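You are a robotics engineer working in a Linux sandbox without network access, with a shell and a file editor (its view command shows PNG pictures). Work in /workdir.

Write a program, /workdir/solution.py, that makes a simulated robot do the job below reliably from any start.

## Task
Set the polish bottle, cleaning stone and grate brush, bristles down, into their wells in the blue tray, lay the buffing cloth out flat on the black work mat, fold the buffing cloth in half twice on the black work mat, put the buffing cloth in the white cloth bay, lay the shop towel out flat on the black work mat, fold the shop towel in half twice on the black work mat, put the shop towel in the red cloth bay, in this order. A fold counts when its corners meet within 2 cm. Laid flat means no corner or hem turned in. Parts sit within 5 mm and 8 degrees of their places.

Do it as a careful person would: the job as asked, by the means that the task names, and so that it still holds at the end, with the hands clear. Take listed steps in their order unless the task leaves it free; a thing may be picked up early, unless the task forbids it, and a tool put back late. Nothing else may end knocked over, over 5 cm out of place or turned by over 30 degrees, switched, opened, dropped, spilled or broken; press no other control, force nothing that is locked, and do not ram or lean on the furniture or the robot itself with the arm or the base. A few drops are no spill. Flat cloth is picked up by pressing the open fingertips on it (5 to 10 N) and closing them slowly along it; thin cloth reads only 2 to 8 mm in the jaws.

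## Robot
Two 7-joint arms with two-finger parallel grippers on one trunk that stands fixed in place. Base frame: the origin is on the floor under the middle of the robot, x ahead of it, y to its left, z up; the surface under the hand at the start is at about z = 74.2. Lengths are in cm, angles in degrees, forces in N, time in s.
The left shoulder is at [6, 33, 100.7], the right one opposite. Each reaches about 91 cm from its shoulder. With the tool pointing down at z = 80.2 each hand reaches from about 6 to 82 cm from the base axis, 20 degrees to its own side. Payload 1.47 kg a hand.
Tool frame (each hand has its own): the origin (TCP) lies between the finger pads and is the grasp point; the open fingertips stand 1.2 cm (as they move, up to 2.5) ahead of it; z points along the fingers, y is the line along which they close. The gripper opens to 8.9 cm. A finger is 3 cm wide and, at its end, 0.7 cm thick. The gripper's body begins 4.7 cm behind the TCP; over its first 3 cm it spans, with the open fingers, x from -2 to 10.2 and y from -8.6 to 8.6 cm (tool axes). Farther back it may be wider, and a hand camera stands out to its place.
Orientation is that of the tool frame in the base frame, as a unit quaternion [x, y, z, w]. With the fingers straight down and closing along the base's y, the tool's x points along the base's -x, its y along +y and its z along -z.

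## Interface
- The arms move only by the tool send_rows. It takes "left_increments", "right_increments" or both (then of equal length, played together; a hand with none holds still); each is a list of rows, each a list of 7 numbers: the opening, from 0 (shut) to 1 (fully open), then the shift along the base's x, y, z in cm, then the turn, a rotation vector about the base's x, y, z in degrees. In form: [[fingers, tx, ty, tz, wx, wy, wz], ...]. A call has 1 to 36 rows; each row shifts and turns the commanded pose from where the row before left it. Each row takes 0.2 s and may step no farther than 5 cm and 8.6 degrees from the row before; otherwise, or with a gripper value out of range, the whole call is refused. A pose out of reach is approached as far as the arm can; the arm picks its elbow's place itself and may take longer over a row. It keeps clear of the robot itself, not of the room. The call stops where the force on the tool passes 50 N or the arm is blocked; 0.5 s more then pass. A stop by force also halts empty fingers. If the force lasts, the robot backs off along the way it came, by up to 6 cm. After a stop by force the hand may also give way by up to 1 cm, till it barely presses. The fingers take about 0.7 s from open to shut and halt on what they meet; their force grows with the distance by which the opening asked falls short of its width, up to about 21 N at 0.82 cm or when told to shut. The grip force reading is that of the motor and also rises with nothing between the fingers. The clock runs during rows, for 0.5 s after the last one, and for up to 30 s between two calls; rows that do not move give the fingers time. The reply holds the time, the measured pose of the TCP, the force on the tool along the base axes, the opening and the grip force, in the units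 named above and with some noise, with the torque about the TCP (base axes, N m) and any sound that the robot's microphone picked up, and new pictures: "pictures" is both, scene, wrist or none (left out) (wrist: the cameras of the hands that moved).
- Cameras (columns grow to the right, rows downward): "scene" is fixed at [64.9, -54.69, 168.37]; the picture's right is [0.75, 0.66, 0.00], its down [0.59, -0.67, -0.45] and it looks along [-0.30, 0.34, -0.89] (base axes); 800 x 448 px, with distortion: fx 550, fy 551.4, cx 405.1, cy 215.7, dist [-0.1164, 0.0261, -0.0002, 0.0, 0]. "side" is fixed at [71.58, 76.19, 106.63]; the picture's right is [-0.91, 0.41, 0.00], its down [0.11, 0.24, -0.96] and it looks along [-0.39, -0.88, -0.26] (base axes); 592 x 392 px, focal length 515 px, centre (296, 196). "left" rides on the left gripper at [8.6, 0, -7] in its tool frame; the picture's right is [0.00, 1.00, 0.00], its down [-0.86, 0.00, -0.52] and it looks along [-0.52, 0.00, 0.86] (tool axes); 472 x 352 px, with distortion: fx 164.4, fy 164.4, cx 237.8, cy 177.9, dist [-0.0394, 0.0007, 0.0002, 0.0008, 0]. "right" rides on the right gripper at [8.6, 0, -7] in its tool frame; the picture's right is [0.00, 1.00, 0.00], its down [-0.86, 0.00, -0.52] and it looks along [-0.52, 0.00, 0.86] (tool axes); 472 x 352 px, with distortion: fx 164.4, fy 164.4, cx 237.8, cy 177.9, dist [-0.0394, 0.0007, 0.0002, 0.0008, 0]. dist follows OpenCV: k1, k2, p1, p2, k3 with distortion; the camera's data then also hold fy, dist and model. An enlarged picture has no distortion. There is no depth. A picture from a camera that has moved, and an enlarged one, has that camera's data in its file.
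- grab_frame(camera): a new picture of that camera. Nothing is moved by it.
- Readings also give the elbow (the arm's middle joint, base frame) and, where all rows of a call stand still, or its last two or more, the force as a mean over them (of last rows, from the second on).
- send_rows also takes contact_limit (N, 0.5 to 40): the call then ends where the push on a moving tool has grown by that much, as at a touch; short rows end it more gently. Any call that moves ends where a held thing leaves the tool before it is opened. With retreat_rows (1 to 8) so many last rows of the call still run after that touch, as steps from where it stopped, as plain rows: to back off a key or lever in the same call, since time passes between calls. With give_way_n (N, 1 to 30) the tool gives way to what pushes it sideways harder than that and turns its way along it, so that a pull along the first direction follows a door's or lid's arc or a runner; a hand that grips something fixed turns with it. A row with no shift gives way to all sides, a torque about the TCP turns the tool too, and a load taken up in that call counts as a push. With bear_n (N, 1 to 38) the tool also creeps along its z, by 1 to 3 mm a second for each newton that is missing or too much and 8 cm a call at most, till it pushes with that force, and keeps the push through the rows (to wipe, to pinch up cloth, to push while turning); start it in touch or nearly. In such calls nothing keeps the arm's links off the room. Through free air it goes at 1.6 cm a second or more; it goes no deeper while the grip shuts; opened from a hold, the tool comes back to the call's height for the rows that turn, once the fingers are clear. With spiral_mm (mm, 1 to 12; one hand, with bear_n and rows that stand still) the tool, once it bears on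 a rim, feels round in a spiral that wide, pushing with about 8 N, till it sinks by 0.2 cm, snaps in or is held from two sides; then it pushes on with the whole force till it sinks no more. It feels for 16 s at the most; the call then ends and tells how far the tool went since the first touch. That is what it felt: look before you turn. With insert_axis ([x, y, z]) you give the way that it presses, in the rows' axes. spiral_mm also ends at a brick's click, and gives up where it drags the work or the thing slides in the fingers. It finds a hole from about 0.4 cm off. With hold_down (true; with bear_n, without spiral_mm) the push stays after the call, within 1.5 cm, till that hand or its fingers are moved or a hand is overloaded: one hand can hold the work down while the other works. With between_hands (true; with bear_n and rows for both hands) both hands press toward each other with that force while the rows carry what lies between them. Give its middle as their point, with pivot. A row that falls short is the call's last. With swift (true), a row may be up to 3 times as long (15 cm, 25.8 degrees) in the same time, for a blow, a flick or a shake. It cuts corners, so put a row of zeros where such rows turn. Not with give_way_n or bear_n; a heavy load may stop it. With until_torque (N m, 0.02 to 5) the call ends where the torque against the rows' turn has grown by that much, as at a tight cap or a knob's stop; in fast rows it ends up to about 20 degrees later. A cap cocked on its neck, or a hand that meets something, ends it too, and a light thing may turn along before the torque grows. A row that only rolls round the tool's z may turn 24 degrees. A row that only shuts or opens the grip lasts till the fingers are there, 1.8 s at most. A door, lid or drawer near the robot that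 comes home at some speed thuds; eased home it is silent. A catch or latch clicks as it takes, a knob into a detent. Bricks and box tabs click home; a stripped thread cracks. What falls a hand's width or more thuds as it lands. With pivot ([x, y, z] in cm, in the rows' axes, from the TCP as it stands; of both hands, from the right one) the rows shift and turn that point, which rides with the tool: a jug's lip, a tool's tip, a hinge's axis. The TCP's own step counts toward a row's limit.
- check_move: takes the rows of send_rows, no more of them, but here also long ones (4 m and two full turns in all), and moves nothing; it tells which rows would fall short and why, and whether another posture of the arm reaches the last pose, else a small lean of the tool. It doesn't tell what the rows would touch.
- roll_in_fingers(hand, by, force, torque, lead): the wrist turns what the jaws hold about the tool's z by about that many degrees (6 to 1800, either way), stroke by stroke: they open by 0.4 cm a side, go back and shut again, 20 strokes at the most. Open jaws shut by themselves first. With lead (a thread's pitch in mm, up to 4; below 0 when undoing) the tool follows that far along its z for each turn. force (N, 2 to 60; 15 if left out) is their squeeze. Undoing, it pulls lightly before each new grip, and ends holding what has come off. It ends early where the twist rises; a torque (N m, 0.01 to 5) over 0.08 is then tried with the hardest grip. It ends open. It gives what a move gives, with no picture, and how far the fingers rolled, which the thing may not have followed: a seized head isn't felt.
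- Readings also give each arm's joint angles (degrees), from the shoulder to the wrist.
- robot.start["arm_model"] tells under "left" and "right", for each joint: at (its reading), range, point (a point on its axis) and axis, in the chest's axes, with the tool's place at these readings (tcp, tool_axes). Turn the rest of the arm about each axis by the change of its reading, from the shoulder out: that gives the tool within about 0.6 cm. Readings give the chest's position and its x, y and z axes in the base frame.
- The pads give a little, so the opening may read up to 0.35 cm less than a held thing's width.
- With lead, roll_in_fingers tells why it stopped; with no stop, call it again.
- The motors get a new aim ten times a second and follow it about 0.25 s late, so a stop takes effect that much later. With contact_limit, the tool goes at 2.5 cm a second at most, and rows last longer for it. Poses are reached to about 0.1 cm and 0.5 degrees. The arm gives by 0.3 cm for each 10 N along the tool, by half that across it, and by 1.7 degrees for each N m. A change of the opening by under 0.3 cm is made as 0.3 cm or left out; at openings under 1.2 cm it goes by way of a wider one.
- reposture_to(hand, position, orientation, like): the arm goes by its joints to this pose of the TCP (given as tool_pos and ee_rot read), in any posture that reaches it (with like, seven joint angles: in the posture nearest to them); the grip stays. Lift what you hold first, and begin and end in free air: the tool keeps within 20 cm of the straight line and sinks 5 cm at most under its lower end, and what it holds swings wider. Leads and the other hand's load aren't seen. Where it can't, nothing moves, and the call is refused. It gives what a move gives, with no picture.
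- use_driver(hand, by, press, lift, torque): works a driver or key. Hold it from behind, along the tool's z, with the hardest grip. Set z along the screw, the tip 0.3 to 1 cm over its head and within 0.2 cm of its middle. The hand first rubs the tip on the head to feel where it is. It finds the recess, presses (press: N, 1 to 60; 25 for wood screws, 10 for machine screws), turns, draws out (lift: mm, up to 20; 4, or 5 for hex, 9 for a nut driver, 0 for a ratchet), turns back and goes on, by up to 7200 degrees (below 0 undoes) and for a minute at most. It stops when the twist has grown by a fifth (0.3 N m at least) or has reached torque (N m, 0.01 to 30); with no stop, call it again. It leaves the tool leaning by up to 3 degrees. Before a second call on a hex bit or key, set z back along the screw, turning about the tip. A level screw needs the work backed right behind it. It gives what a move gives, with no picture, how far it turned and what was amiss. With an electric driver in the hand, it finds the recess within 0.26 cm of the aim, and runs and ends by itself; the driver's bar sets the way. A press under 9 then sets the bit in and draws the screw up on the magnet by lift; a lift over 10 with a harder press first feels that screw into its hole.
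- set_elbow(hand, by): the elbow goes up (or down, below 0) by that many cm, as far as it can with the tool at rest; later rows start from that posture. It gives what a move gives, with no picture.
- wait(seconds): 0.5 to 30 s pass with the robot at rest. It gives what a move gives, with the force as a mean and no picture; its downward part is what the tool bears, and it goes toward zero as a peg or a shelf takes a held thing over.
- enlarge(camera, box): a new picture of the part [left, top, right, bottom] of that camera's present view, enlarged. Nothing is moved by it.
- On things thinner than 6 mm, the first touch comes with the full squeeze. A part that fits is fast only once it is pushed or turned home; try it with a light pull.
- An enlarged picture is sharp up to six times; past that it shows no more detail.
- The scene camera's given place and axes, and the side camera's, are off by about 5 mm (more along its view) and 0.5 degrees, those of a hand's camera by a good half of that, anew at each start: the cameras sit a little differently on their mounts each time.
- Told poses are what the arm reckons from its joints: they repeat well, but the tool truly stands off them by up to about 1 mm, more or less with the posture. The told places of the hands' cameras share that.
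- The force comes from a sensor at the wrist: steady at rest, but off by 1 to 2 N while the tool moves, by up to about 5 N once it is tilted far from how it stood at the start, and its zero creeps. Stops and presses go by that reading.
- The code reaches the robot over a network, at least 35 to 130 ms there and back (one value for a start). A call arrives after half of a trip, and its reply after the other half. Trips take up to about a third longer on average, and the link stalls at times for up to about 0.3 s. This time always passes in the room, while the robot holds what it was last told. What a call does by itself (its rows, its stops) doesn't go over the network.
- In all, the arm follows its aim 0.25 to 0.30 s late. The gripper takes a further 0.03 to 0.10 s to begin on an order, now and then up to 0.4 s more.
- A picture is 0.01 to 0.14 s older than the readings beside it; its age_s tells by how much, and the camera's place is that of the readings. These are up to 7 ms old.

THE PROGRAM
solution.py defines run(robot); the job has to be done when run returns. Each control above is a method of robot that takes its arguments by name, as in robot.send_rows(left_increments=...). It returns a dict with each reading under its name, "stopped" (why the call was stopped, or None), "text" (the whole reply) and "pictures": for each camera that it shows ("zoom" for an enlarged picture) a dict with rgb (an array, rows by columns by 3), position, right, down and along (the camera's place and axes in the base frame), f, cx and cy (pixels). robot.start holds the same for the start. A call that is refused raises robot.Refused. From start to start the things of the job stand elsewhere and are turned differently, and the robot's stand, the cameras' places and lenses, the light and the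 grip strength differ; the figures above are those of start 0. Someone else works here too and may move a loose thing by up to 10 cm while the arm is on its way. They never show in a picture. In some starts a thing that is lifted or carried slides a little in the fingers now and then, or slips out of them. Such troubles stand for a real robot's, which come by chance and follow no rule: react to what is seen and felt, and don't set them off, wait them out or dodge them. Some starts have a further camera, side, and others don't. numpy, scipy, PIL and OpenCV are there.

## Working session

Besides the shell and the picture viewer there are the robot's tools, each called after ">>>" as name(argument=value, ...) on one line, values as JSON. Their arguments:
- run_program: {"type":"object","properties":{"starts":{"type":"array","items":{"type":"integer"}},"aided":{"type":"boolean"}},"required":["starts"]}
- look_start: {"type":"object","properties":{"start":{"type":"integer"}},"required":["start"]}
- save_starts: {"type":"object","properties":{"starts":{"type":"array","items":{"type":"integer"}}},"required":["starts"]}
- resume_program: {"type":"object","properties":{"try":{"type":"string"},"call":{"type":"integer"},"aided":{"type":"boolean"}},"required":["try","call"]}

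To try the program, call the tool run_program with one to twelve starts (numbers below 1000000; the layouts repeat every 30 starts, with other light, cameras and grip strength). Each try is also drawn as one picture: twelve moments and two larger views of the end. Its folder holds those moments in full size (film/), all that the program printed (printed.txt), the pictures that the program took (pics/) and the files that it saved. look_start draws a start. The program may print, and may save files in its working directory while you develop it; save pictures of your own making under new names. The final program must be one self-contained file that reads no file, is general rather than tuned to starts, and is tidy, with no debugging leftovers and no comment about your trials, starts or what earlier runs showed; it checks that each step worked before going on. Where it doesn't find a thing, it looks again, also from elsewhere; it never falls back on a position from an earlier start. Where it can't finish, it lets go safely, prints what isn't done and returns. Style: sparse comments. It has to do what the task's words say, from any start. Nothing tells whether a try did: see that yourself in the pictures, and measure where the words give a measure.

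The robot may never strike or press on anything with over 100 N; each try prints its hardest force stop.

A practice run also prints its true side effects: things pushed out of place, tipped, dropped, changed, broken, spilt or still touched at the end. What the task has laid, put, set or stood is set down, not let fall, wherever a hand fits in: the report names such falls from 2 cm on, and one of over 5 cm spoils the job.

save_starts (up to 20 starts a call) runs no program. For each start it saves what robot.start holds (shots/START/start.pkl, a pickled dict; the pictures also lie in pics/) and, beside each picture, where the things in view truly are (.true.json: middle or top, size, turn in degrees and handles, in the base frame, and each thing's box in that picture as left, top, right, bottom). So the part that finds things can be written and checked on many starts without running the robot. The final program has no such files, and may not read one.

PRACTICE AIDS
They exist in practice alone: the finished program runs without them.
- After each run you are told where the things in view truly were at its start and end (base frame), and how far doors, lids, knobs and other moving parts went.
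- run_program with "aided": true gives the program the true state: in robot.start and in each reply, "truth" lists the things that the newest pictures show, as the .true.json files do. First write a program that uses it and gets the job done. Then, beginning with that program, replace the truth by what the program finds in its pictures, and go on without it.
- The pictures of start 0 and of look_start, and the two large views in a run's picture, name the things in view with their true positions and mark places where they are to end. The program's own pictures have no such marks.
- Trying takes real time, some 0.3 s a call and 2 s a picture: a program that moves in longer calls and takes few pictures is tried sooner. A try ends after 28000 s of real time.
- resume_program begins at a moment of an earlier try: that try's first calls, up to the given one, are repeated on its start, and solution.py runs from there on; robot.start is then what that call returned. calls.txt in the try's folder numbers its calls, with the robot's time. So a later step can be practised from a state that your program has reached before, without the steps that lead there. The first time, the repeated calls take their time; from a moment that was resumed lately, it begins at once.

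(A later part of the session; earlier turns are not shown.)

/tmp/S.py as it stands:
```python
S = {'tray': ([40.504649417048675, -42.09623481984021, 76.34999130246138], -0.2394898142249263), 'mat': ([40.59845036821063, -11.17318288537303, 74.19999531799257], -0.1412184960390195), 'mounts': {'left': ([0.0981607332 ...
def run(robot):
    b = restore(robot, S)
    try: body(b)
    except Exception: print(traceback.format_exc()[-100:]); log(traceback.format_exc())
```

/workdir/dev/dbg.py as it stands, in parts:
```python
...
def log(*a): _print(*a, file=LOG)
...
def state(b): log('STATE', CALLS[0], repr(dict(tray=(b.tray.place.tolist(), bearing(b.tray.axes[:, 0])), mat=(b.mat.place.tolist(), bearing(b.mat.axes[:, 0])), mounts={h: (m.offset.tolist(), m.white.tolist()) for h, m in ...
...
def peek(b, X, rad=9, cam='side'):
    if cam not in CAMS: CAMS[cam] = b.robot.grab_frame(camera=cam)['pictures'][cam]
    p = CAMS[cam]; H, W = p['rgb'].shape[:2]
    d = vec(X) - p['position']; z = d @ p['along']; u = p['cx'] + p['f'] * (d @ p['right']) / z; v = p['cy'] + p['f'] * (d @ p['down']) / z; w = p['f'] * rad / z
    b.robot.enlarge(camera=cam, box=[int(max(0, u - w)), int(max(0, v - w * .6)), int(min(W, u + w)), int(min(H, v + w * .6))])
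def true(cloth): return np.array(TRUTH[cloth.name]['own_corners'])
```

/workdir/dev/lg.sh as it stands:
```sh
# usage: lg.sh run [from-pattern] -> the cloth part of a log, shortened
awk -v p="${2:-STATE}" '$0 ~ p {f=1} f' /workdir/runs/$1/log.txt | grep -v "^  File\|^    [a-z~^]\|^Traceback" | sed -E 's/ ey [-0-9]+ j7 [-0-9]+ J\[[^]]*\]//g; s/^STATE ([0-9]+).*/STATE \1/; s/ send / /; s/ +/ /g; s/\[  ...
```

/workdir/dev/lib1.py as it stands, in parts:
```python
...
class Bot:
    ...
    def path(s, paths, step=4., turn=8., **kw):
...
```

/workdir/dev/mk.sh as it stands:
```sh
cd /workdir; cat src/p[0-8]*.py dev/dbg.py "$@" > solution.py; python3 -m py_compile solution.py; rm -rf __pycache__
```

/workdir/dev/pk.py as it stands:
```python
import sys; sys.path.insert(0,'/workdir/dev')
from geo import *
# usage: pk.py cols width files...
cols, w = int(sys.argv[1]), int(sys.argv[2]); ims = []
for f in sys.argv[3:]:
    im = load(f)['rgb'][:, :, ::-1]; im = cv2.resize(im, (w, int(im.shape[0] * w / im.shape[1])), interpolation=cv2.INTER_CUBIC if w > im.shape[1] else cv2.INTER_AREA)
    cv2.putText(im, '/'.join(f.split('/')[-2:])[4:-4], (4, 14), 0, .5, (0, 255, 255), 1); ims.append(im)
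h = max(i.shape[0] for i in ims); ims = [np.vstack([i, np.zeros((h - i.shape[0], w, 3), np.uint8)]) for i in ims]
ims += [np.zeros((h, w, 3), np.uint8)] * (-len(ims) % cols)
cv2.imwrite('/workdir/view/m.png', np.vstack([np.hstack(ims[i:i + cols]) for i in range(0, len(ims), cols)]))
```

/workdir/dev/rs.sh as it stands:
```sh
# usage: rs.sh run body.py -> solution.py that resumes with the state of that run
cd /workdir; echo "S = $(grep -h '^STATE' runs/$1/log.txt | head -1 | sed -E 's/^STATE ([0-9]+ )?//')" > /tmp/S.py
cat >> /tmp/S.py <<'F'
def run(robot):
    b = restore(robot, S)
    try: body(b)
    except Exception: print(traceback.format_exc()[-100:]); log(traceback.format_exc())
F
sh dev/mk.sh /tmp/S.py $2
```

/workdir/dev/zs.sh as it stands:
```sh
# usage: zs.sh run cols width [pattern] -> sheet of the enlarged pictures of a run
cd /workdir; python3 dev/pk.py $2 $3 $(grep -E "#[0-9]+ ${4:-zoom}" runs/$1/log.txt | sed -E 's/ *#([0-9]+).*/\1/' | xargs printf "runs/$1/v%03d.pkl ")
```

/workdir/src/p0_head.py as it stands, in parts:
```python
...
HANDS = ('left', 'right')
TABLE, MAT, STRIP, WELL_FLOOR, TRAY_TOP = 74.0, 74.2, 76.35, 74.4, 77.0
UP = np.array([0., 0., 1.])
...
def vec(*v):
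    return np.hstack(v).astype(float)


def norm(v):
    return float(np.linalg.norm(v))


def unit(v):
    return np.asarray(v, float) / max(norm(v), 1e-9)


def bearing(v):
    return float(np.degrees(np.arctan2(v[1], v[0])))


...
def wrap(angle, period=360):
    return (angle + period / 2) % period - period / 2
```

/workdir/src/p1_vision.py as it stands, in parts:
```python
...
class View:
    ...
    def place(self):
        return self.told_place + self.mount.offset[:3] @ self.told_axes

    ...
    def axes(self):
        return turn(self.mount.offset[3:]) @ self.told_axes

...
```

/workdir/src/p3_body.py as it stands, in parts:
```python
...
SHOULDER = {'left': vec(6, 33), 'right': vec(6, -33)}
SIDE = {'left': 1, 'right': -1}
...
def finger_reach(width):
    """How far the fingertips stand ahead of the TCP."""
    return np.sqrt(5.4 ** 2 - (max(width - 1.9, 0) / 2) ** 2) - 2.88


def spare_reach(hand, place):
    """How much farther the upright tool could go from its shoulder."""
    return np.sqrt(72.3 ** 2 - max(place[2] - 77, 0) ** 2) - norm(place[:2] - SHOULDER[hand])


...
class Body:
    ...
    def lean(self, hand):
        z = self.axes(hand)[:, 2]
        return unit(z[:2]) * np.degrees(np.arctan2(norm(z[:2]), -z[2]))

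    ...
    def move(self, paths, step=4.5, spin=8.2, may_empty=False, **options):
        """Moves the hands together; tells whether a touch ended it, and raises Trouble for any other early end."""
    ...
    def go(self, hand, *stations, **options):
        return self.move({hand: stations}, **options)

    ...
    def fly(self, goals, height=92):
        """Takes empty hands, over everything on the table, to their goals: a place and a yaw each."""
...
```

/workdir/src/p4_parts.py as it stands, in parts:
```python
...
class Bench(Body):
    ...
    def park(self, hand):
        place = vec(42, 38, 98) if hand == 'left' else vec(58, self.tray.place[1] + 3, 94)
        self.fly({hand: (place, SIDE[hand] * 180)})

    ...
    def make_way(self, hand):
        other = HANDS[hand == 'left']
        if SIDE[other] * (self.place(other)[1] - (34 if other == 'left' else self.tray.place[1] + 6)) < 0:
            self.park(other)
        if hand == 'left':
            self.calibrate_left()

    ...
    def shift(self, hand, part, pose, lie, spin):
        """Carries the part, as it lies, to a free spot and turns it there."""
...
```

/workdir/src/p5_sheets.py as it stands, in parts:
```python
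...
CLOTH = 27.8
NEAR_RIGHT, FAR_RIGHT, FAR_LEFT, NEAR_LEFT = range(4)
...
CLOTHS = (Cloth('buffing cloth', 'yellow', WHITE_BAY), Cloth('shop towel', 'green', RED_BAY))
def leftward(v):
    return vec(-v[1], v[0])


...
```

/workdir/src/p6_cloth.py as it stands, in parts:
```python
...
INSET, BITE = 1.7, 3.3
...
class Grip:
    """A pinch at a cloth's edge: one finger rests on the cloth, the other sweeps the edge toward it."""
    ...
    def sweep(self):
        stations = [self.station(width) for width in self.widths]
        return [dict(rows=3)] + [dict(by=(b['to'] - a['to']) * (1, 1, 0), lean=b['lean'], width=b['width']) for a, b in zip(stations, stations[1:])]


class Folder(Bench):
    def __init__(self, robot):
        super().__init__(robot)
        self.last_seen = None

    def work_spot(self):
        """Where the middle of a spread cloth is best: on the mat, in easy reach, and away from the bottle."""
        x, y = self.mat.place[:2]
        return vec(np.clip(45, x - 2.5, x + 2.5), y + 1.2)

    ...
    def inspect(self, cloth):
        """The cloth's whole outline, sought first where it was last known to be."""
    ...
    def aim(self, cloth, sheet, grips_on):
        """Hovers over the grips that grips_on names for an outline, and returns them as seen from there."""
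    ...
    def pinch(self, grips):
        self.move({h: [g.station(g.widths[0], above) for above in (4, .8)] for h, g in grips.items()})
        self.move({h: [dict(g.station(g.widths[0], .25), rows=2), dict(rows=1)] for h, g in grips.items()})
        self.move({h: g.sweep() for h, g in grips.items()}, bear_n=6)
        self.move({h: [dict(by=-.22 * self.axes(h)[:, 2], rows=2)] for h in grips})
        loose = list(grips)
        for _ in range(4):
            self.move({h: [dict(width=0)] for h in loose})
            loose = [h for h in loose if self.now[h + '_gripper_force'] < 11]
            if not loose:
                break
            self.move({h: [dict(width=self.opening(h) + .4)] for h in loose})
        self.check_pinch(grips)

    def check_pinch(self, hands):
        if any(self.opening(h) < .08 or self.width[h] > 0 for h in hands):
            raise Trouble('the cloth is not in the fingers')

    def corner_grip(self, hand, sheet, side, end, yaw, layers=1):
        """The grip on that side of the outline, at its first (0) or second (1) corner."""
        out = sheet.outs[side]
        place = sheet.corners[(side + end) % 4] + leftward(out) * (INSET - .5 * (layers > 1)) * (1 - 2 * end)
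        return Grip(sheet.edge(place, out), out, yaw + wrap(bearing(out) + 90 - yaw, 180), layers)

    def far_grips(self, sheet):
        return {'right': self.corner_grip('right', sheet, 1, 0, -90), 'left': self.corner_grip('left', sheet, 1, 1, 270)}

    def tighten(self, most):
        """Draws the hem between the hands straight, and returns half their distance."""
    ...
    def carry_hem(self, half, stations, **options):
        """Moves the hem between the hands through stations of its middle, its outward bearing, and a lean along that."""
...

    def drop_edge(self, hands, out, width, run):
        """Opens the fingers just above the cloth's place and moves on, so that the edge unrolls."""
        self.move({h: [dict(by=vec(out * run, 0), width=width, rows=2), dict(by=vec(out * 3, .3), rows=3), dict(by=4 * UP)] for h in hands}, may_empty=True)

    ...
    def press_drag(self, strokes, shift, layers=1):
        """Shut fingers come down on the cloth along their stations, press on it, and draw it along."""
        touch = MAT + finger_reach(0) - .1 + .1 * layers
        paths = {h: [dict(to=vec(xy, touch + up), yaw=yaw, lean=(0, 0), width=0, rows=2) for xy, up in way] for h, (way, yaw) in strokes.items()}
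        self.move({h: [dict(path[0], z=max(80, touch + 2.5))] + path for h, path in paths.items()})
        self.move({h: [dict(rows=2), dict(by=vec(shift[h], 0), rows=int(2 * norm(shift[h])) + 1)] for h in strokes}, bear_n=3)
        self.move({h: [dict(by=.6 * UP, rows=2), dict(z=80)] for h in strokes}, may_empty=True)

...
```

```bash
cd /workdir; sh dev/lg.sh 058_start0 aim 170 | grep -v "^ #.*\(look\|zoom\)\|^aim\|^pinch"; sh dev/zs.sh 058_start0 3 480
```

```text
 #3 t161.9 l [37.82 37.25 86.07] F[-0.1,-0.4,0.4] op 8.9 gf 0.2 r [38.15 13.61 86.04] F[-0.1,-0.4,0.7] op 0.0 gf 11.6 
 #4 t164.2 repo {'hand': 'left','position': [37.82,37.25,86.07],'orientation': [0.917,-0.398,-0.002,-0.001],'like': [7.607616887814843,np.float64(-18.856857517723924),0,1
 -> aim {right:[[39.3 12.44] yaw -137] left:[[39.78 38.85] yaw 133]}
 #7 t166.4 l [38.57 37.76 77.13] F[0.1,-0.1,0.4] op 5.76 gf 0.0 r [38.67 13.26 77.34] F[-0.3,0.1,0.1] op 4.61 gf 0.1 
 #8 t167.6 l [38.51 37.69 76.47] F[0.3,-0.2,0.0] op 5.76 gf 0.0 r [38.58 13.19 76.71] F[-0.3,0.0,0.7] op 4.61 gf 0.1 
 #9 t170.6 {'bear_n': 6} l [36.93 35.99 76.57] F[0.8,0.9,4.7] op 0.67 gf 0.2 r [37.43 14.67 76.53] F[0.5,-1.1,6.2] op 0.58 gf 0.1 
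 #10 t171.6 l [36.72 35.98 76.58] F[0.2,-0.3,0.6] op 0.67 gf 0.1 r [37.33 14.63 76.52] F[0.1,0.2,3.1] op 0.58 gf 0.4 
 #11 t172.6 l [36.71 35.98 76.6 ] F[0.2,-0.3,0.5] op 0.26 gf 18.1 r [37.27 14.66 76.53] F[0.2,0.5,3.0] op 0.16 gf 21.1 
 #12 t173.6 l [35.72 35.97 79.55] F[0.4,-0.6,0.0] op 0.26 gf 18.7 r [36.27 14.47 79.3 ] F[-0.2,0.2,0.1] op 0.16 gf 20.8 
tighten (3)
 #13 t175.3 {'contact_limit': 2} l [35.78 36.34 79.51] F[0.3,-1.4,0.0] op 0.26 gf 18.5 r [36.33 14.32 79.37] F[-0.3,1.9,0.9] op 0.19 gf 21.2 5 (left hand): the force on t
 #14 t177.1 l [35.78 36.31 79.51] F[0.2,-1.5,0.2] op 0.26 gf 17.6 r [36.22 14.31 79.26] F[-0.2,1.5,0.2] op 0.19 gf 21.4 
 -> tighten 11.00
 true [[19.7,39.8,74.1],[20.8,13.4,74.1],[36.1,14.3,76.9],[35.8,36.3,77.1]] d [26.4 15.6 22. 16.7 30.4 27.5] open 0.58 top 78.6
 #17 t182.1 l [24.98 1.01 104.04] F[0.5,-2.5,-0.1] op 0.26 gf 17.6 r [25.11 -21.02 103.97] F[0.2,2.6,0.8] op 0.19 gf 21.1 
 #18 t186.7 l [54.13 1. 79.25] F[-0.1,-1.6,0.4] op 0.26 gf 18.5 r [54.09 -20.9 79.36] F[-0.5,1.8,1.0] op 0.16 gf 21.2 
 true [[32.8,7.4,74.1],[31.2,-20.1,74.3],[54.0,-21.0,76.9],[54.2,1.1,76.8]] d [27.5 23. 22.1 22.5 35.6 31.4] open 0.85 top 78.4
 true [[32.8,7.4,74.1],[31.2,-20.1,74.3],[54.0,-21.0,76.9],[54.2,1.1,76.8]] d [27.5 23. 22.1 22.5 35.6 31.4] open 0.85 top 78.3
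 #21 t188.5 l [55.84 2.8 84.28] F[0.2,-0.2,0.1] op 3.97 gf 0.0 r [55.78 -22.68 84.31] F[0.5,-0.2,-0.2] op 4.0 gf 0.1 
 true [[32.8,7.4,74.1],[31.2,-20.1,74.3],[55.3,-22.4,74.3],[56.7,2.9,74.3]] d [27.5 24.2 25.3 24.3 37.3 34.3] open 0.87 top 76.2
inspect (buffing cloth)
 #25 t193.1 l [43.06 1.96 93.97] F[0.3,0.0,0.0] op 3.97 gf 0.0 r [43.01 -21.98 94.04] F[-0.5,0.9,0.2] op 3.97 gf 0.1 
 -> inspect [area 644 corners [[31.4,-20.0],[55.2,-23.4],[58.4,2.8],[33.1,7.3]] sides [24.11 26.42 25.73 27.33] gaps [0.22 0.67 1.42 0.18]]
STATE 27
```

View /workdir/view/m.png

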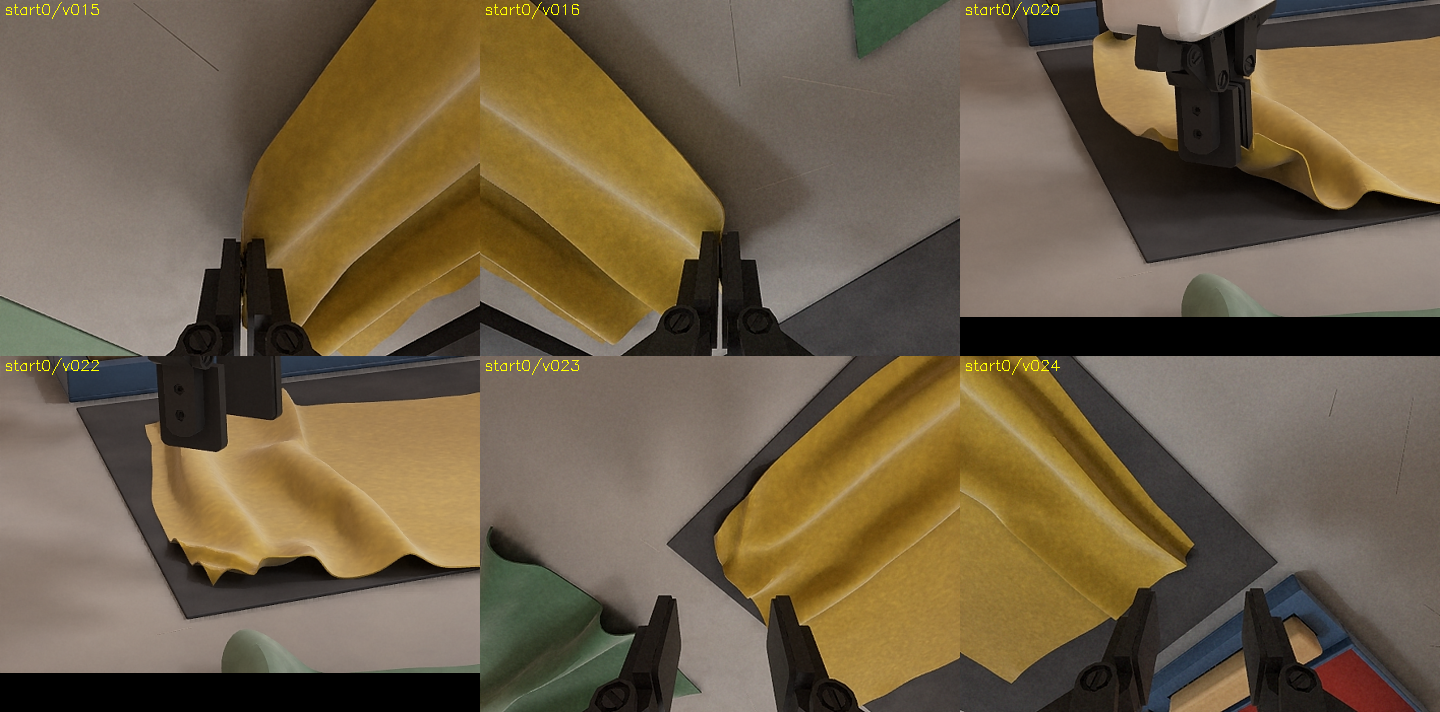

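```bash
cd /workdir; cat > dev/x2.py <<'E'
def body(b):
    cloth = CLOTHS[0]; b.last_seen = b.mat.place[:2] + (0, 34); sheet = b.inspect(cloth)
    b.pinch(b.aim(cloth, sheet, b.far_grips))
    b.move({h: [dict(by=(-1, 0, 3))] for h in HANDS}, step=2); half = b.tighten(3)
    spot = b.last_seen = b.work_spot(); m = (b.place('left') + b.place('right')) / 2; x, y = spot
    b.carry_hem(half, [(vec(36, m[1] - 2, 104), 0, 0), (vec(spot - (18, 0), 104), 0, 0)], step=3)
    b.carry_hem(half, [(vec(spot + (dx, 0), z), 0, l) for dx, z, l in ((-13, 101.5, 0), (4.6, 84, 10), (8.6, 79.3, 28), (9.2, 77.1, LEAN))], step=2)
    X = (x + 11, y + 8, 75.5); peek(b, X, 12)
    b.move({h: [dict(width=1.8, rows=2), dict(by=-3 * b.axes(h)[:, 2], rows=2), dict(z=82, lean=(0, 0))] for h in HANDS}, may_empty=True); peek(b, X, 12)
    sheet = b.inspect(cloth); G = b.far_grips(sheet)
    b.press_drag({h: ([(g.edge - g.out * .8, .1)], g.yaw) for h, g in G.items()}, {h: vec(3.3, SIDE[h] * .3) for h in G}); peek(b, X, 12)
    b.inspect(cloth); state(b)
LEAN = 35
E
sh dev/rs.sh 055_start0 dev/x2.py
```

```text
(no output)
```

>>> resume_program(try="runs/055_start0", call=84, aided=true)

```text
start 0: the program ran to its end; ended at 198 s after 29 calls; force stops 0; side effects: none; picture: runs/059_start0/film.png
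truly, at the start (base frame, cm): polish bottle middle [46.0, -0.5, 80.1], turned 168.0 degrees; cleaning stone middle [33.0, -6.5, 76.3], turned -17.0 degrees; grate brush middle [51.1, -21.3, 76.1], turned -60.0 degrees; buffing cloth middle [29.9, 26.3, 74.5], its own corners [[19.6, 39.8, 74.1], [20.8, 13.5, 74.1], [39.4, 12.4, 74.1], [40.0, 38.9, 74.1]], 64% lying open; black work mat top [40.6, -11.1, 74.2], turned -90.0 degrees; white cloth bay top [31.6, -45.3, 74.3], turned -90.0 degrees; shop towel middle [59.6, 26.7, 74.9], its own corners [[54.1, 40.9, 74.1], [45.8, 15.9, 74.2], [67.5, 12.9, 74.1], [72.2, 38.2, 74.1]], 61% lying open; red cloth bay top [49.6, -45.3, 74.3], turned -90.0 degrees; care kit tray middle [40.6, -42.1, 75.5], turned -90.0 degrees
truly, at the end (base frame, cm): polish bottle middle [27.8, -32.5, 80.3], turned 168.0 degrees; cleaning stone middle [36.6, -32.5, 76.5], turned -90.0 degrees; grate brush middle [50.1, -32.5, 76.3], turned -90.0 degrees; buffing cloth middle [45.0, -9.7, 74.3], its own corners [[30.7, 4.8, 74.3], [30.5, -23.1, 74.3], [58.5, -23.5, 74.3], [58.8, 3.7, 74.2]], 97% lying open; black work mat top [40.6, -11.1, 74.2], turned -90.0 degrees; white cloth bay top [31.6, -45.3, 74.3], turned -90.0 degrees; shop towel middle [59.6, 26.7, 74.9], its own corners [[54.1, 40.9, 74.1], [45.8, 15.9, 74.2], [67.5, 12.9, 74.1], [72.2, 38.2, 74.1]], 61% lying open; red cloth bay top [49.6, -45.3, 74.3], turned -90.0 degrees; care kit tray middle [40.6, -42.1, 75.5], turned -90.0 degrees
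```

```bash
cd /workdir; sh dev/lg.sh 059_start0 tighten 170 | grep -v "^ #.*\(look\|zoom\)\|^aim\|^pinch"; sh dev/zs.sh 059_start0 3 520
```

```text
tighten (3)
 #12 t172.4 {'contact_limit': 2} l [35.89 37.95 79.56] F[0.1,-1.5,0.1] op 0.19 gf 18.3 r [35.22 13.85 79.4 ] F[-0.2,1.9,0.5] op 0.19 gf 20.3 7 (right hand): the force on 
 #13 t173.5 l [35.99 37.86 79.57] F[0.1,-0.9,0.1] op 0.19 gf 18.8 r [35.22 13.84 79.38] F[-0.2,1.1,0.7] op 0.19 gf 20.6 
 -> tighten 12.02
 #14 t178.3 l [25.06 2.02 103.98] F[0.0,0.2,0.2] op 0.19 gf 19.0 r [25.1 -21.96 104.04] F[-0.7,0.7,0.3] op 0.19 gf 21.0 
 #15 t184.2 l [52.18 2.05 77.07] F[-0.8,0.1,0.3] op 0.19 gf 19.3 r [52.3 -22.02 77.01] F[-0.6,1.5,1.2] op 0.19 gf 20.9 
 true [[28.7,4.3,74.3],[28.9,-22.8,74.3],[53.7,-24.0,75.1],[53.6,3.9,75.1]] d [27.1 24.8 27.9 24.9 37.8 36.4] open 0.88 top 76.2
 #18 t187.5 l [50.44 2.04 81.99] F[-0.1,0.0,-0.3] op 1.82 gf 0.1 r [50.56 -22. 82.03] F[-0.2,-0.2,0.4] op 1.82 gf 0.2 
 true [[28.7,4.3,74.3],[28.9,-22.8,74.3],[55.4,-23.9,74.3],[55.3,3.9,74.3]] d [27.1 26.5 27.8 26.6 38.8 37.5] open 0.94 top 75.5
inspect (buffing cloth)
 #20 t189.8 l [43.13 2.09 93.91] F[0.1,-0.1,-0.1] op 1.82 gf 0.1 r [43.16 -21.97 94.01] F[-0.4,-0.1,0.0] op 1.82 gf 0.2 
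 -> inspect [area 692 corners [[29.0,-22.6],[55.2,-24.2],[55.4,3.6],[28.8,4.2]] sides [26.29 27.74 26.59 26.78] gaps [0.14 0.25 0.51 0.17]]
 #23 t191.9 l [54.48 1.89 76.9 ] F[0.0,-0.2,0.2] op 0.0 gf 17.4 r [54.39 -22.55 76.77] F[-0.3,0.1,0.3] op 0.0 gf 17.0 
 #24 t194.3 {'bear_n': 3} l [57.69 2.05 76.75] F[-1.8,-0.6,2.6] op 0.0 gf 16.8 r [57.69 -22.73 76.72] F[-2.2,0.9,3.7] op 0.0 gf 17.2 
 #25 t195.5 l [57.71 2.29 79.74] F[0.3,0.0,-0.1] op 0.0 gf 16.4 r [57.66 -22.73 79.85] F[0.1,0.2,0.6] op 0.0 gf 17.3 
 true [[30.7,4.8,74.3],[30.5,-23.1,74.3],[58.5,-23.5,74.3],[58.8,3.7,74.2]] d [27.9 28. 27.2 28.1 39.7 39. ] open 0.97 top 75.6
inspect (buffing cloth)
 #27 t197.7 l [42.22 1.87 94.15] F[0.0,-0.1,0.7] op 0.0 gf 17.2 r [42.25 -21.99 94.04] F[0.2,0.5,0.4] op 0.0 gf 17.0 
 -> inspect [area 724 corners [[30.6,-23.0],[58.2,-23.9],[58.4,3.6],[30.8,4.7]] sides [27.62 27.51 27.65 27.63] gaps [0.14 0.47 0.22 0.24]]
STATE 29
```

View /workdir/view/m.png

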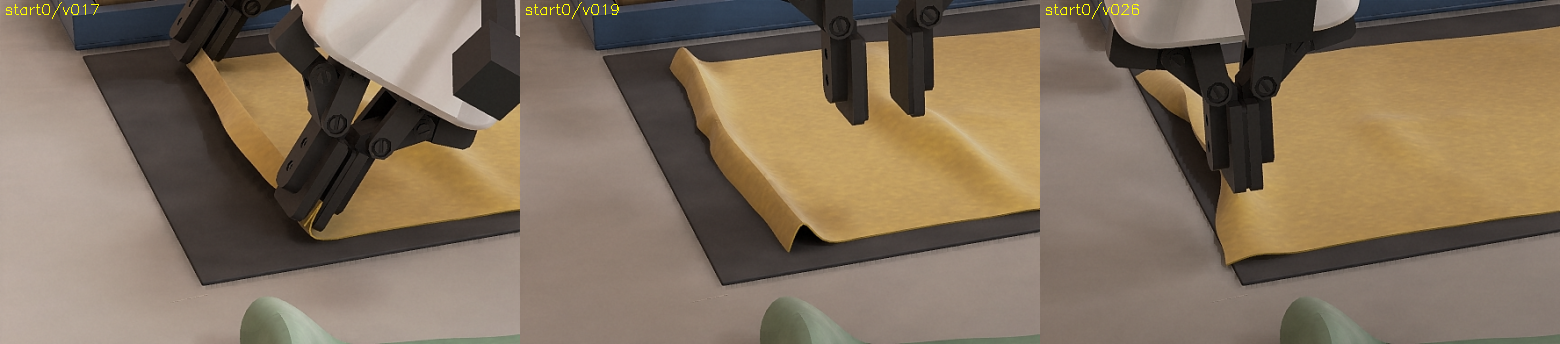

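```bash
cd /workdir; tail -8 runs/059_start0/calls.txt | cut -c1-100; cat > dev/x3.py <<'E'
def body(b):
    cloth = CLOTHS[0]; sheet = b.inspect(cloth); X = true(cloth)[3] + (-1, -6, 1); out = sheet.outs[1]
    for marks in ((1.8, 18.3), (9.5, 26)):
        strokes = {}
        for h, yaw, mark in zip(('right', 'left'), (-90, 270), marks):
            edge = sheet.edge(sheet.corners[FAR_RIGHT] + leftward(out) * mark * sheet.sides[1] / CLOTH, out)
            strokes[h] = [(edge - out * inward, up) for inward, up in ((.7, 1.6), (1.2, .7), (1.5, .15))], yaw + bearing(out)
        b.press_drag(strokes, {h: out * 0 for h in HANDS}); peek(b, X, 12)
    strokes = {h: ([(sheet.corners[k] - 2 * (sheet.outs[k] + sheet.outs[k - 1]), .15)], y) for h, k, y in (('right', 0, -90), ('left', 3, 270))}
    b.press_drag(strokes, {h: vec(-1.6, SIDE[h] * .4) for h in HANDS}); peek(b, X, 12)
    b.inspect(cloth); state(b)
E
sh dev/rs.sh 055_start0 dev/x3.py
```

```text
106 189.9 s grab_frame
107 191.9 s send_rows
108 194.3 s send_rows
109 195.5 s send_rows
110 195.6 s enlarge
111 197.7 s send_rows
112 197.8 s grab_frame
113 197.9 s grab_frame
```

>>> resume_program(try="runs/059_start0", call=106, aided=true)

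```text
start 0: the program ran to its end; ended at 210 s after 19 calls; force stops 0; side effects: none; picture: runs/060_start0/film.png
truly, at the start (base frame, cm): polish bottle middle [46.0, -0.5, 80.1], turned 168.0 degrees; cleaning stone middle [33.0, -6.5, 76.3], turned -17.0 degrees; grate brush middle [51.1, -21.3, 76.1], turned -60.0 degrees; buffing cloth middle [29.9, 26.3, 74.5], its own corners [[19.6, 39.8, 74.1], [20.8, 13.5, 74.1], [39.4, 12.4, 74.1], [40.0, 38.9, 74.1]], 64% lying open; black work mat top [40.6, -11.1, 74.2], turned -90.0 degrees; white cloth bay top [31.6, -45.3, 74.3], turned -90.0 degrees; shop towel middle [59.6, 26.7, 74.9], its own corners [[54.1, 40.9, 74.1], [45.8, 15.9, 74.2], [67.5, 12.9, 74.1], [72.2, 38.2, 74.1]], 61% lying open; red cloth bay top [49.6, -45.3, 74.3], turned -90.0 degrees; care kit tray middle [40.6, -42.1, 75.5], turned -90.0 degrees
truly, at the end (base frame, cm): polish bottle middle [27.8, -32.5, 80.3], turned 168.0 degrees; cleaning stone middle [36.6, -32.5, 76.5], turned -90.0 degrees; grate brush middle [50.1, -32.5, 76.3], turned -90.0 degrees; buffing cloth middle [42.2, -9.7, 74.3], its own corners [[27.5, 4.6, 74.3], [27.7, -23.1, 74.3], [55.7, -23.7, 74.3], [55.3, 3.9, 74.3]], 99% lying open; black work mat top [40.6, -11.1, 74.2], turned -90.0 degrees; white cloth bay top [31.6, -45.3, 74.3], turned -90.0 degrees; shop towel middle [59.6, 26.7, 74.9], its own corners [[54.1, 40.9, 74.1], [45.8, 15.9, 74.2], [67.5, 12.9, 74.1], [72.2, 38.2, 74.1]], 61% lying open; red cloth bay top [49.6, -45.3, 74.3], turned -90.0 degrees; care kit tray middle [40.6, -42.1, 75.5], turned -90.0 degrees
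```

```bash
cd /workdir; sh dev/lg.sh 060_start0 STATE 170 | grep -v "^ #.*\(look\|zoom\)\|^aim\|^pinch"; sh dev/zs.sh 060_start0 3 520
```

```text
STATE 0
inspect (buffing cloth)
 #1 t192.1 l [43.15 2.09 94.01] F[0.2,-0.1,0.0] op 0.0 gf 15.7 r [43.02 -21.94 93.99] F[-0.6,-0.1,0.2] op 0.0 gf 15.9 
 true [[28.7,4.3,74.3],[28.9,-22.8,74.3],[55.4,-23.9,74.3],[55.3,3.9,74.3]] d [27.1 26.5 27.8 26.6 38.8 37.5] open 0.94 top 75.5
 -> inspect [area 690 corners [[29.0,-22.6],[55.3,-24.2],[55.4,3.6],[28.8,4.1]] sides [26.32 27.77 26.53 26.72] gaps [0.15 0.26 0.44 0.16]]
 #4 t195.2 l [54.29 -5.95 76.89] F[0.4,0.0,0.2] op 0.0 gf 16.1 r [53.74 -22.42 76.9 ] F[0.0,-0.3,0.6] op 0.0 gf 15.4 
 #5 t196.4 {'bear_n': 3} l [54.33 -5.96 76.77] F[-1.1,0.8,3.6] op 0.0 gf 15.8 r [53.78 -22.43 76.71] F[-0.8,-0.5,2.7] op 0.0 gf 16.2 
 #6 t197.8 l [54.36 -5.97 79.76] F[0.2,0.0,0.2] op 0.0 gf 15.5 r [53.74 -22.44 79.87] F[0.3,0.3,0.1] op 0.0 gf 15.4 
 true [[28.7,4.3,74.3],[28.9,-22.8,74.3],[56.0,-23.8,74.3],[55.4,3.8,74.3]] d [27.1 27.1 27.6 26.7 39.2 37.5] open 0.94 top 75.6
 #9 t200.1 l [53.65 1.85 76.89] F[0.2,-0.2,0.3] op 0.0 gf 16.0 r [54.22 -14.68 76.8 ] F[0.2,-0.2,0.4] op 0.0 gf 16.2 
 #10 t201.3 {'bear_n': 3} l [53.72 1.85 76.76] F[-1.3,0.8,3.9] op 0.0 gf 15.2 r [54.23 -14.69 76.72] F[-1.3,-0.4,3.0] op 0.0 gf 15.4 
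 #11 t202.7 l [53.7 1.79 79.8 ] F[0.2,-0.1,0.2] op 0.0 gf 15.8 r [54.25 -14.72 79.93] F[0.0,0.1,0.6] op 0.0 gf 15.7 
 true [[28.7,4.3,74.3],[28.9,-22.8,74.3],[56.0,-23.7,74.3],[55.9,3.7,74.3]] d [27.1 27.1 27.4 27.2 39.1 37.8] open 0.96 top 75.3
 #13 t205.0 l [30.76 2.24 76.81] F[0.1,-0.1,0.2] op 0.0 gf 15.7 r [31.05 -20.59 76.83] F[-0.3,0.1,0.6] op 0.0 gf 16.0 
 #14 t206.8 {'bear_n': 3} l [29.34 2.53 76.75] F[3.3,-0.9,4.4] op 0.0 gf 15.1 r [29.54 -20.89 76.73] F[1.9,0.7,2.8] op 0.0 gf 15.8 
 #15 t208.0 l [29.16 2.68 79.85] F[0.1,-0.2,0.1] op 0.0 gf 15.6 r [29.41 -20.93 79.85] F[-0.2,-0.3,0.4] op 0.0 gf 15.5 
 true [[27.5,4.6,74.3],[27.7,-23.1,74.3],[55.7,-23.7,74.3],[55.3,3.9,74.3]] d [27.7 28. 27.6 27.8 40. 38.6] open 0.99 top 74.7
inspect (buffing cloth)
 #17 t210.0 l [42.27 1.89 94.03] F[0.1,-0.3,0.4] op 0.0 gf 16.0 r [42.34 -22.06 94.07] F[0.1,0.3,0.7] op 0.0 gf 15.9 
 -> inspect [area 734 corners [[27.8,-23.0],[55.4,-23.9],[55.4,3.5],[27.6,4.5]] sides [27.62 27.46 27.77 27.49] gaps [0.14 0.37 0.32 0.16]]
STATE 19
```

View /workdir/view/m.png

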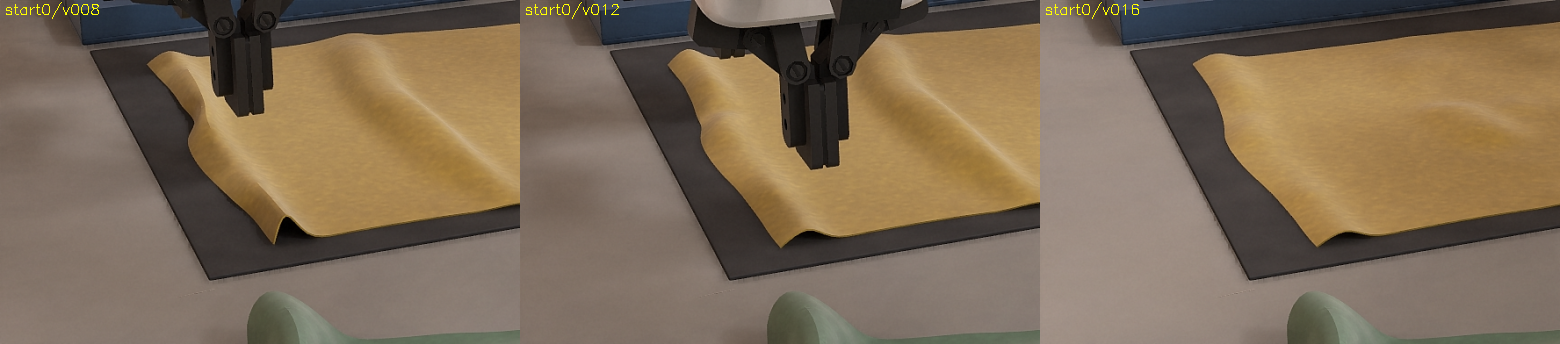

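```bash
cd /workdir; python3 - <<'E'
p='src/p6_cloth.py'; s=open(p).read()
a=s.index("    def drop_edge(")
s=s[:a]+'''    def press_drag(self, strokes, shift=None, layers=1):
        """Shut fingers come down on the cloth along their stations, press on it, and draw it along."""
        touch = MAT + finger_reach(0) - .1 + .1 * layers
        paths = {h: [dict(to=vec(xy, touch + up), yaw=yaw, lean=(0, 0), width=0, rows=2) for xy, up in way] for h, (way, yaw) in strokes.items()}
        self.move({h: [dict(path[0], z=80)] + path for h, path in paths.items()})
        self.move({h: [dict(rows=2)] + ([dict(by=vec(shift[h], 0), rows=int(2 * norm(shift[h])) + 1)] if shift else []) for h in strokes}, bear_n=3)
        self.move({h: [dict(by=.6 * UP, rows=2), dict(z=80)] for h in strokes}, may_empty=True)

    def slip_off(self, hands):
        self.move({h: [dict(width=1.8, rows=2), dict(by=-3 * self.axes(h)[:, 2], rows=2), dict(z=82, lean=(0, 0))] for h in hands}, may_empty=True)

    def fetch(self, cloth, sheet):
        """Brings the far hem within the right hand's reach with the left: a little by a stroke, or far by the near corner."""
        self.make_way('left')
        place = self.far_grips(sheet)['right'].station(4)['to']
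        short = 1.5 - spare_reach('right', place)
        if short < 7 and spare_reach('left', place) > 2:
            spot = sheet.corners[FAR_RIGHT] - 2.2 * (sheet.outs[0] + sheet.outs[1])
            self.fly({'left': (vec(spot, 86), 270)}, 86)
            self.press_drag({'left': ([(spot, 0)], 270)}, {'left': unit(SHOULDER['right'] - spot) * short})
            return
        grips = self.aim(cloth, sheet, lambda s: {'left': self.corner_grip(s, 3, 1, 270)})
        self.pinch(grips)
        self.last_seen = self.work_spot() + (0, 3)
        self.go('left', dict(z=78.3, rows=2), dict(to=vec(self.work_spot() - (12, 9), 78.3), lean=(0, 0)), step=2)
        self.check_pinch(['left'])
        self.slip_off(['left'])

    def spread(self, cloth, sheet):
        """Lifts the cloth by its far corners till it hangs free, and lays it out trailing."""
        self.pinch(self.aim(cloth, sheet, self.far_grips))
        self.move({h: [dict(by=vec(-sheet.outs[1], 3))] for h in HANDS}, step=2)
        half = self.tighten(3)
        spot = self.last_seen = self.work_spot()
        middle, angle = (self.place('left') + self.place('right')) / 2, bearing(self.place('left') - self.place('right')) - 90
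        self.carry_hem(half, [(vec(max(middle[0] - 10, 36), middle[1] - 2, 104), angle, 0), (vec(spot - (17, 0), 104), 0, 0)], step=3)
        self.carry_hem(half, [(vec(spot + (x, 0), z), 0, lean) for x, z, lean in TRAIL], step=2)
        self.slip_off(HANDS)

    def iron(self, sheet):
        """Presses out the arch that the pinch leaves along the far hem, and takes up the slack at the near corners."""
        out = sheet.outs[1]
        for marks in ((.065, .66), (.34, .935)):
            edges = [sheet.edge(sheet.corners[FAR_RIGHT] + leftward(out) * mark * sheet.sides[1], out) for mark in marks]
            self.press_drag({h: ([(edge - out * inward, up) for inward, up in ((.7, 1.6), (1.2, .7), (1.5, .15))], yaw + bearing(out))
                             for h, yaw, edge in zip(('right', 'left'), (-90, 270), edges)})
        spots = {h: sheet.corners[k] - 2 * (sheet.outs[k] + sheet.outs[k - 1]) for h, k in (('right', NEAR_RIGHT), ('left', NEAR_LEFT))}
        self.press_drag({h: ([(spots[h], .15)], self.yaw(h)) for h in HANDS}, {h: -1.6 * out + .4 * SIDE[h] * leftward(out) for h in HANDS})

    def middle_grips(self, sheet):
        grips = {}
        for h, side, yaw in (('right', 0, -90), ('left', 2, 270)):
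            middle = sheet.edge(sheet.corners[[side, side + 1]].mean(0), sheet.outs[side]) - sheet.outs[side] * INSET
            grips[h] = MiddleGrip(middle, leftward(sheet.outs[side]), yaw + wrap(bearing(sheet.outs[side]) - yaw, 180))
        return grips

    def first_fold(self, cloth, sheet):
        """Lifts the cloth by its middle line, so that the halves hang together, and lays them down trailing."""
        self.pinch(self.aim(cloth, sheet, self.middle_grips))
        self.move({h: [dict(by=2.3 * UP)] for h in HANDS}, step=2)
        half = self.tighten(1.5)
        middle, angle = (self.place('left') + self.place('right')) / 2, bearing(self.place('left') - self.place('right')) - 90
        spot = self.last_seen = vec(np.clip(46, self.mat.place[0] - 8, self.mat.place[0] + 8), self.work_spot()[1])
        self.carry_hem(half, [(vec(middle[:2], 92), angle, 0), (vec(spot - (13, 0), 94), 0, 0)], step=3)
        self.carry_hem(half, [(vec(spot + (x, 0), z), 0, lean) for x, z, lean in DOUBLED_TRAIL], step=1.5)
        self.move({h: [dict(width=1.6, by=(.6, 0, .3), rows=2), dict(by=(3, 0, 1.5), rows=3), dict(z=82, lean=(0, 0))] for h in HANDS}, may_empty=True)

    def side_grip(self, sheet, side, layers):
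        out = sheet.outs[side]
        return {'right': Grip(sheet.edge(sheet.corners[[side, (side + 1) % 4]].mean(0), out), out, -180 + wrap(bearing(out) + 90, 180), layers)}

    def second_fold(self, cloth, sheet):
        """Right end onto left end."""
        self.park('left')
        self.pinch(self.aim(cloth, sheet, lambda s: self.side_grip(s, 0, 2)))
        goal, out = sheet.corners[[FAR_LEFT, NEAR_LEFT]].mean(0), sheet.outs[2]
        yaw = bearing(out) - 270
        self.go('right', *[dict(to=vec(goal - out * s, z), yaw=yaw, lean=-out * lean) for s, z, lean in FLIP], step=2)
        self.check_pinch(['right'])
        self.go('right', dict(by=vec(out * .8, 0), width=2.4, rows=2), dict(by=vec(out * 3, .3), rows=3), dict(by=4 * UP, lean=(0, 0)), may_empty=True)


TRAIL = ((-12, 101.5, 0), (5.6, 84, 10), (9.6, 79.3, 28), (10.2, 77.1, 35))
DOUBLED_TRAIL = ((-13, 90.3, 0), (-8, 88.2, 0), (-4, 85, -10), (2, 80.5, -25), (6.5, 77.2, -35))
FLIP = ((23.5, 80, 0), (20.8, 83.5, 0), (15.9, 86.5, 0), (9.9, 85, 5), (6, 80.5, 12), (2.6, 78.3, 12))
'''
s=s.replace("def corner_grip(self, hand, sheet,","def corner_grip(self, sheet,").replace("self.corner_grip('right', sheet","self.corner_grip(sheet").replace("self.corner_grip('left', sheet","self.corner_grip(sheet")
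s=s.replace('''class Folder(Bench):''','''class MiddleGrip(Grip):
    """A pinch inside the cloth: both fingers gather it alike."""

    def station(self, width, above=0):
        return dict(to=vec(self.edge, MAT + finger_reach(width) + above), yaw=self.yaw, lean=vec(0, 0), width=width)


class Folder(Bench):''')
s=s.replace("        self.move({h: g.sweep() for h, g in grips.items()}, bear_n=6)\n","""        if isinstance(list(grips.values())[0], MiddleGrip):
            self.level(grips)
        self.move({h: g.sweep() for h, g in grips.items()}, bear_n=6)
""")
s=s.replace('''    def check_pinch(''','''    def level(self, grips):
        """Tilts each hand till its two fingers bear alike."""
        def wrench(h):
            return np.array([self.force(h), vec(self.now[h + '_wrist_torque']) * 100])
        free, tilts = {h: wrench(h) for h in grips}, {h: 0 for h in grips}
        for _ in range(5):
            self.move({h: [dict(lean=self.lean(h) + g.out * tilts[h], rows=2), dict(rows=3)] for h, g in grips.items()}, bear_n=7)
            for h, g in grips.items():
                force, torque = wrench(h) - free[h]
                torque -= np.cross(self.axes(h)[:, 2] * finger_reach(g.widths[0]), force)
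                off_centre = np.cross(UP, torque)[:2] @ g.out / max(force[2], 2)
                log('COP', h, round(off_centre, 2), force, self.lean(h))
                tilts[h] = .15 * off_centre * (abs(off_centre) > .9)
            if not any(tilts.values()):
                return

    def check_pinch(''')
open(p,'w').write(s)
E
cat > dev/x4.py <<'E'
def body(b):
    cloth = CLOTHS[0]; sheet = b.inspect(cloth)
    b.first_fold(cloth, sheet); sheet = b.inspect(cloth); state(b); peek(b, true(cloth)[0] + (7, -3, 1), 12)
    b.second_fold(cloth, sheet); sheet = b.inspect(cloth); state(b); peek(b, true(cloth)[0] + (7, -3, 1), 12)
E
sh dev/rs.sh 055_start0 dev/x4.py
```

```text
(no output)
```

>>> resume_program(try="runs/060_start0", call=125, aided=true)

```text
start 0: the program ran to its end; ended at 234 s after 17 calls; force stops 0; side effects: buff cloth is still touched; picture: runs/061_start0/film.png
truly, at the start (base frame, cm): polish bottle middle [46.0, -0.5, 80.1], turned 168.0 degrees; cleaning stone middle [33.0, -6.5, 76.3], turned -17.0 degrees; grate brush middle [51.1, -21.3, 76.1], turned -60.0 degrees; buffing cloth middle [29.9, 26.3, 74.5], its own corners [[19.6, 39.8, 74.1], [20.8, 13.5, 74.1], [39.4, 12.4, 74.1], [40.0, 38.9, 74.1]], 64% lying open; black work mat top [40.6, -11.1, 74.2], turned -90.0 degrees; white cloth bay top [31.6, -45.3, 74.3], turned -90.0 degrees; shop towel middle [59.6, 26.7, 74.9], its own corners [[54.1, 40.9, 74.1], [45.8, 15.9, 74.2], [67.5, 12.9, 74.1], [72.2, 38.2, 74.1]], 61% lying open; red cloth bay top [49.6, -45.3, 74.3], turned -90.0 degrees; care kit tray middle [40.6, -42.1, 75.5], turned -90.0 degrees
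truly, at the end (base frame, cm): polish bottle middle [27.8, -32.5, 80.3], turned 168.0 degrees; cleaning stone middle [36.6, -32.5, 76.5], turned -90.0 degrees; grate brush middle [50.1, -32.5, 76.3], turned -90.0 degrees; buffing cloth middle [42.3, -9.8, 74.4], its own corners [[28.7, 4.8, 74.5], [29.2, -23.3, 74.3], [53.9, -24.3, 74.3], [55.1, 3.5, 74.3]], 94% lying open; black work mat top [40.6, -11.1, 74.2], turned -90.0 degrees; white cloth bay top [31.6, -45.3, 74.3], turned -90.0 degrees; shop towel middle [59.6, 26.7, 74.9], its own corners [[54.1, 40.9, 74.1], [45.8, 15.9, 74.2], [67.5, 12.9, 74.1], [72.2, 38.2, 74.1]], 61% lying open; red cloth bay top [49.6, -45.3, 74.3], turned -90.0 degrees; care kit tray middle [40.6, -42.1, 75.5], turned -90.0 degrees
aise Trouble('the cloth is not in the fingers')
<run_path>.Trouble: the cloth is not in the fingers
```

```bash
cd /workdir; sh dev/lg.sh 061_start0 first_fold 170 | grep -v "^ #.*\(look\|zoom\)\|^aim\|^pinch"; sh dev/zs.sh 061_start0 3 520
```

```text
first_fold (buffing cloth [area 734 corners [[27.8,-22.9],[55.4,-23.9],[55.4,3.5],[27.6,4.4]] sides [27.64 27.41 27.75 27.36] gaps [0.2 0.27 0.35 0.17]])
 #4 t212.2 l [41.46 2. 86.04] F[0.4,0.0,0.2] op 0.0 gf 16.5 r [41.68 -21.95 86.05] F[-0.3,-0.2,0.1] op 0.0 gf 15.9 
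 -> aim {right:[[41.64 -21.87] yaw -92] left:[[41.44 2.07] yaw 268]}
 #7 t213.7 l [41.4 2.14 77.35] F[0.0,0.2,0.6] op 4.54 gf 0.0 r [41.58 -21.83 77.33] F[-0.3,0.4,0.8] op 4.54 gf 0.2 
 #8 t214.9 l [41.44 2.06 76.74] F[0.1,-0.3,0.4] op 4.54 gf 0.1 r [41.74 -21.89 76.86] F[-0.2,0.0,0.4] op 4.54 gf 0.1 
 #9 t216.5 {'bear_n': 7} l [41.51 2.05 76.65] F[-2.0,2.3,8.0] op 4.64 gf 1.7 r [41.76 -21.88 76.63] F[-0.5,-1.7,5.6] op 4.61 gf 0.8 
COP right -2.33 [-0.3 -1.7 5.2] [0.16 -0. ]
COP left 1.32 [-2.1 2.6 7.6] [-0.08 0.08]
 #10 t218.1 {'bear_n': 7} l [41.51 2.05 76.65] F[-1.8,2.2,8.2] op 4.64 gf 0.8 r [41.77 -21.89 76.62] F[-0.8,0.3,7.5] op 4.64 gf 1.8 
COP right -2.74 [-0.6 0.3 7.1] [0.08 0.08]
COP left 1.75 [-1.9 2.5 7.8] [-0.08 0.08]
 #11 t219.7 {'bear_n': 7} l [41.51 2.07 76.66] F[-0.6,1.8,7.7] op 4.64 gf 0.5 r [41.85 -21.88 76.63] F[-1.3,-1.3,7.1] op 4.61 gf 1.2 
COP right 1.75 [-1.1 -1.3 6.7] [-0.32 0. ]
COP left -0.22 [-0.7 2.1 7.3] [-0.17 -0.16]
 #12 t221.3 {'bear_n': 7} l [41.53 2.07 76.65] F[-1.6,1.0,7.7] op 4.64 gf 1.7 r [41.81 -21.88 76.64] F[-0.3,-1.0,6.7] op 4.54 gf 0.2 
COP right -0.58 [-0.1 -1. 6.3] [-0.16 0. ]
COP left -0.41 [-1.7 1.3 7.3] [-0.33 -0.32]
 #13 t225.0 {'bear_n': 6} l [41.46 1.92 76.83] F[-2.6,0.6,8.2] op 0.8 gf 1.0 r [41.76 -21.87 76.8 ] F[-0.4,-0.1,5.2] op 0.7 gf 0.0 
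 #14 t226.6 l [41.47 1.96 76.83] F[-0.2,-0.2,3.6] op 0.7 gf 0.0 r [41.73 -21.91 76.82] F[0.1,0.1,1.6] op 0.64 gf 0.1 
 #15 t232.2 l [41.4 2.04 76.77] F[0.2,-0.8,1.4] op 0.0 gf 7.1 r [41.72 -21.91 76.8 ] F[-0.2,0.1,1.0] op 0.19 gf 18.6 
 #16 t233.4 l [41.44 2.02 76.8 ] F[0.3,-0.2,3.1] op 0.32 gf 0.2 
 #17 t234.4 l [41.37 2.08 76.76] F[0.5,-0.6,2.1] op 0.0 gf 16.9 
PRINT aise Trouble('the cloth is not in the fingers')
<run_path>.Trouble: the cloth is not in the fingers

 ~~~~^^^
<run_path>.Trouble: the cloth is not in the fingers
Traceback (most recent call last):
  File "/workdir/dev/pk.py", line 6, in <module>
    im = load(f)['rgb'][:, :, ::-1]; im = cv2.resize(im, (w, int(im.shape[0] * w / im.shape[1])), interpolation=cv2.INTER_CUBIC if w > im.shape[1] else cv2.INTER_AREA)
         ~~~~^^^
  File "/workdir/dev/geo.py", line 16, in load
    if f.endswith('.pkl'): return pickle.load(open(f, 'rb'))
                                              ~~~~^^^^^^^^^
FileNotFoundError: [Errno 2] No such file or directory: 'runs/061_start0/v000.pkl'
```

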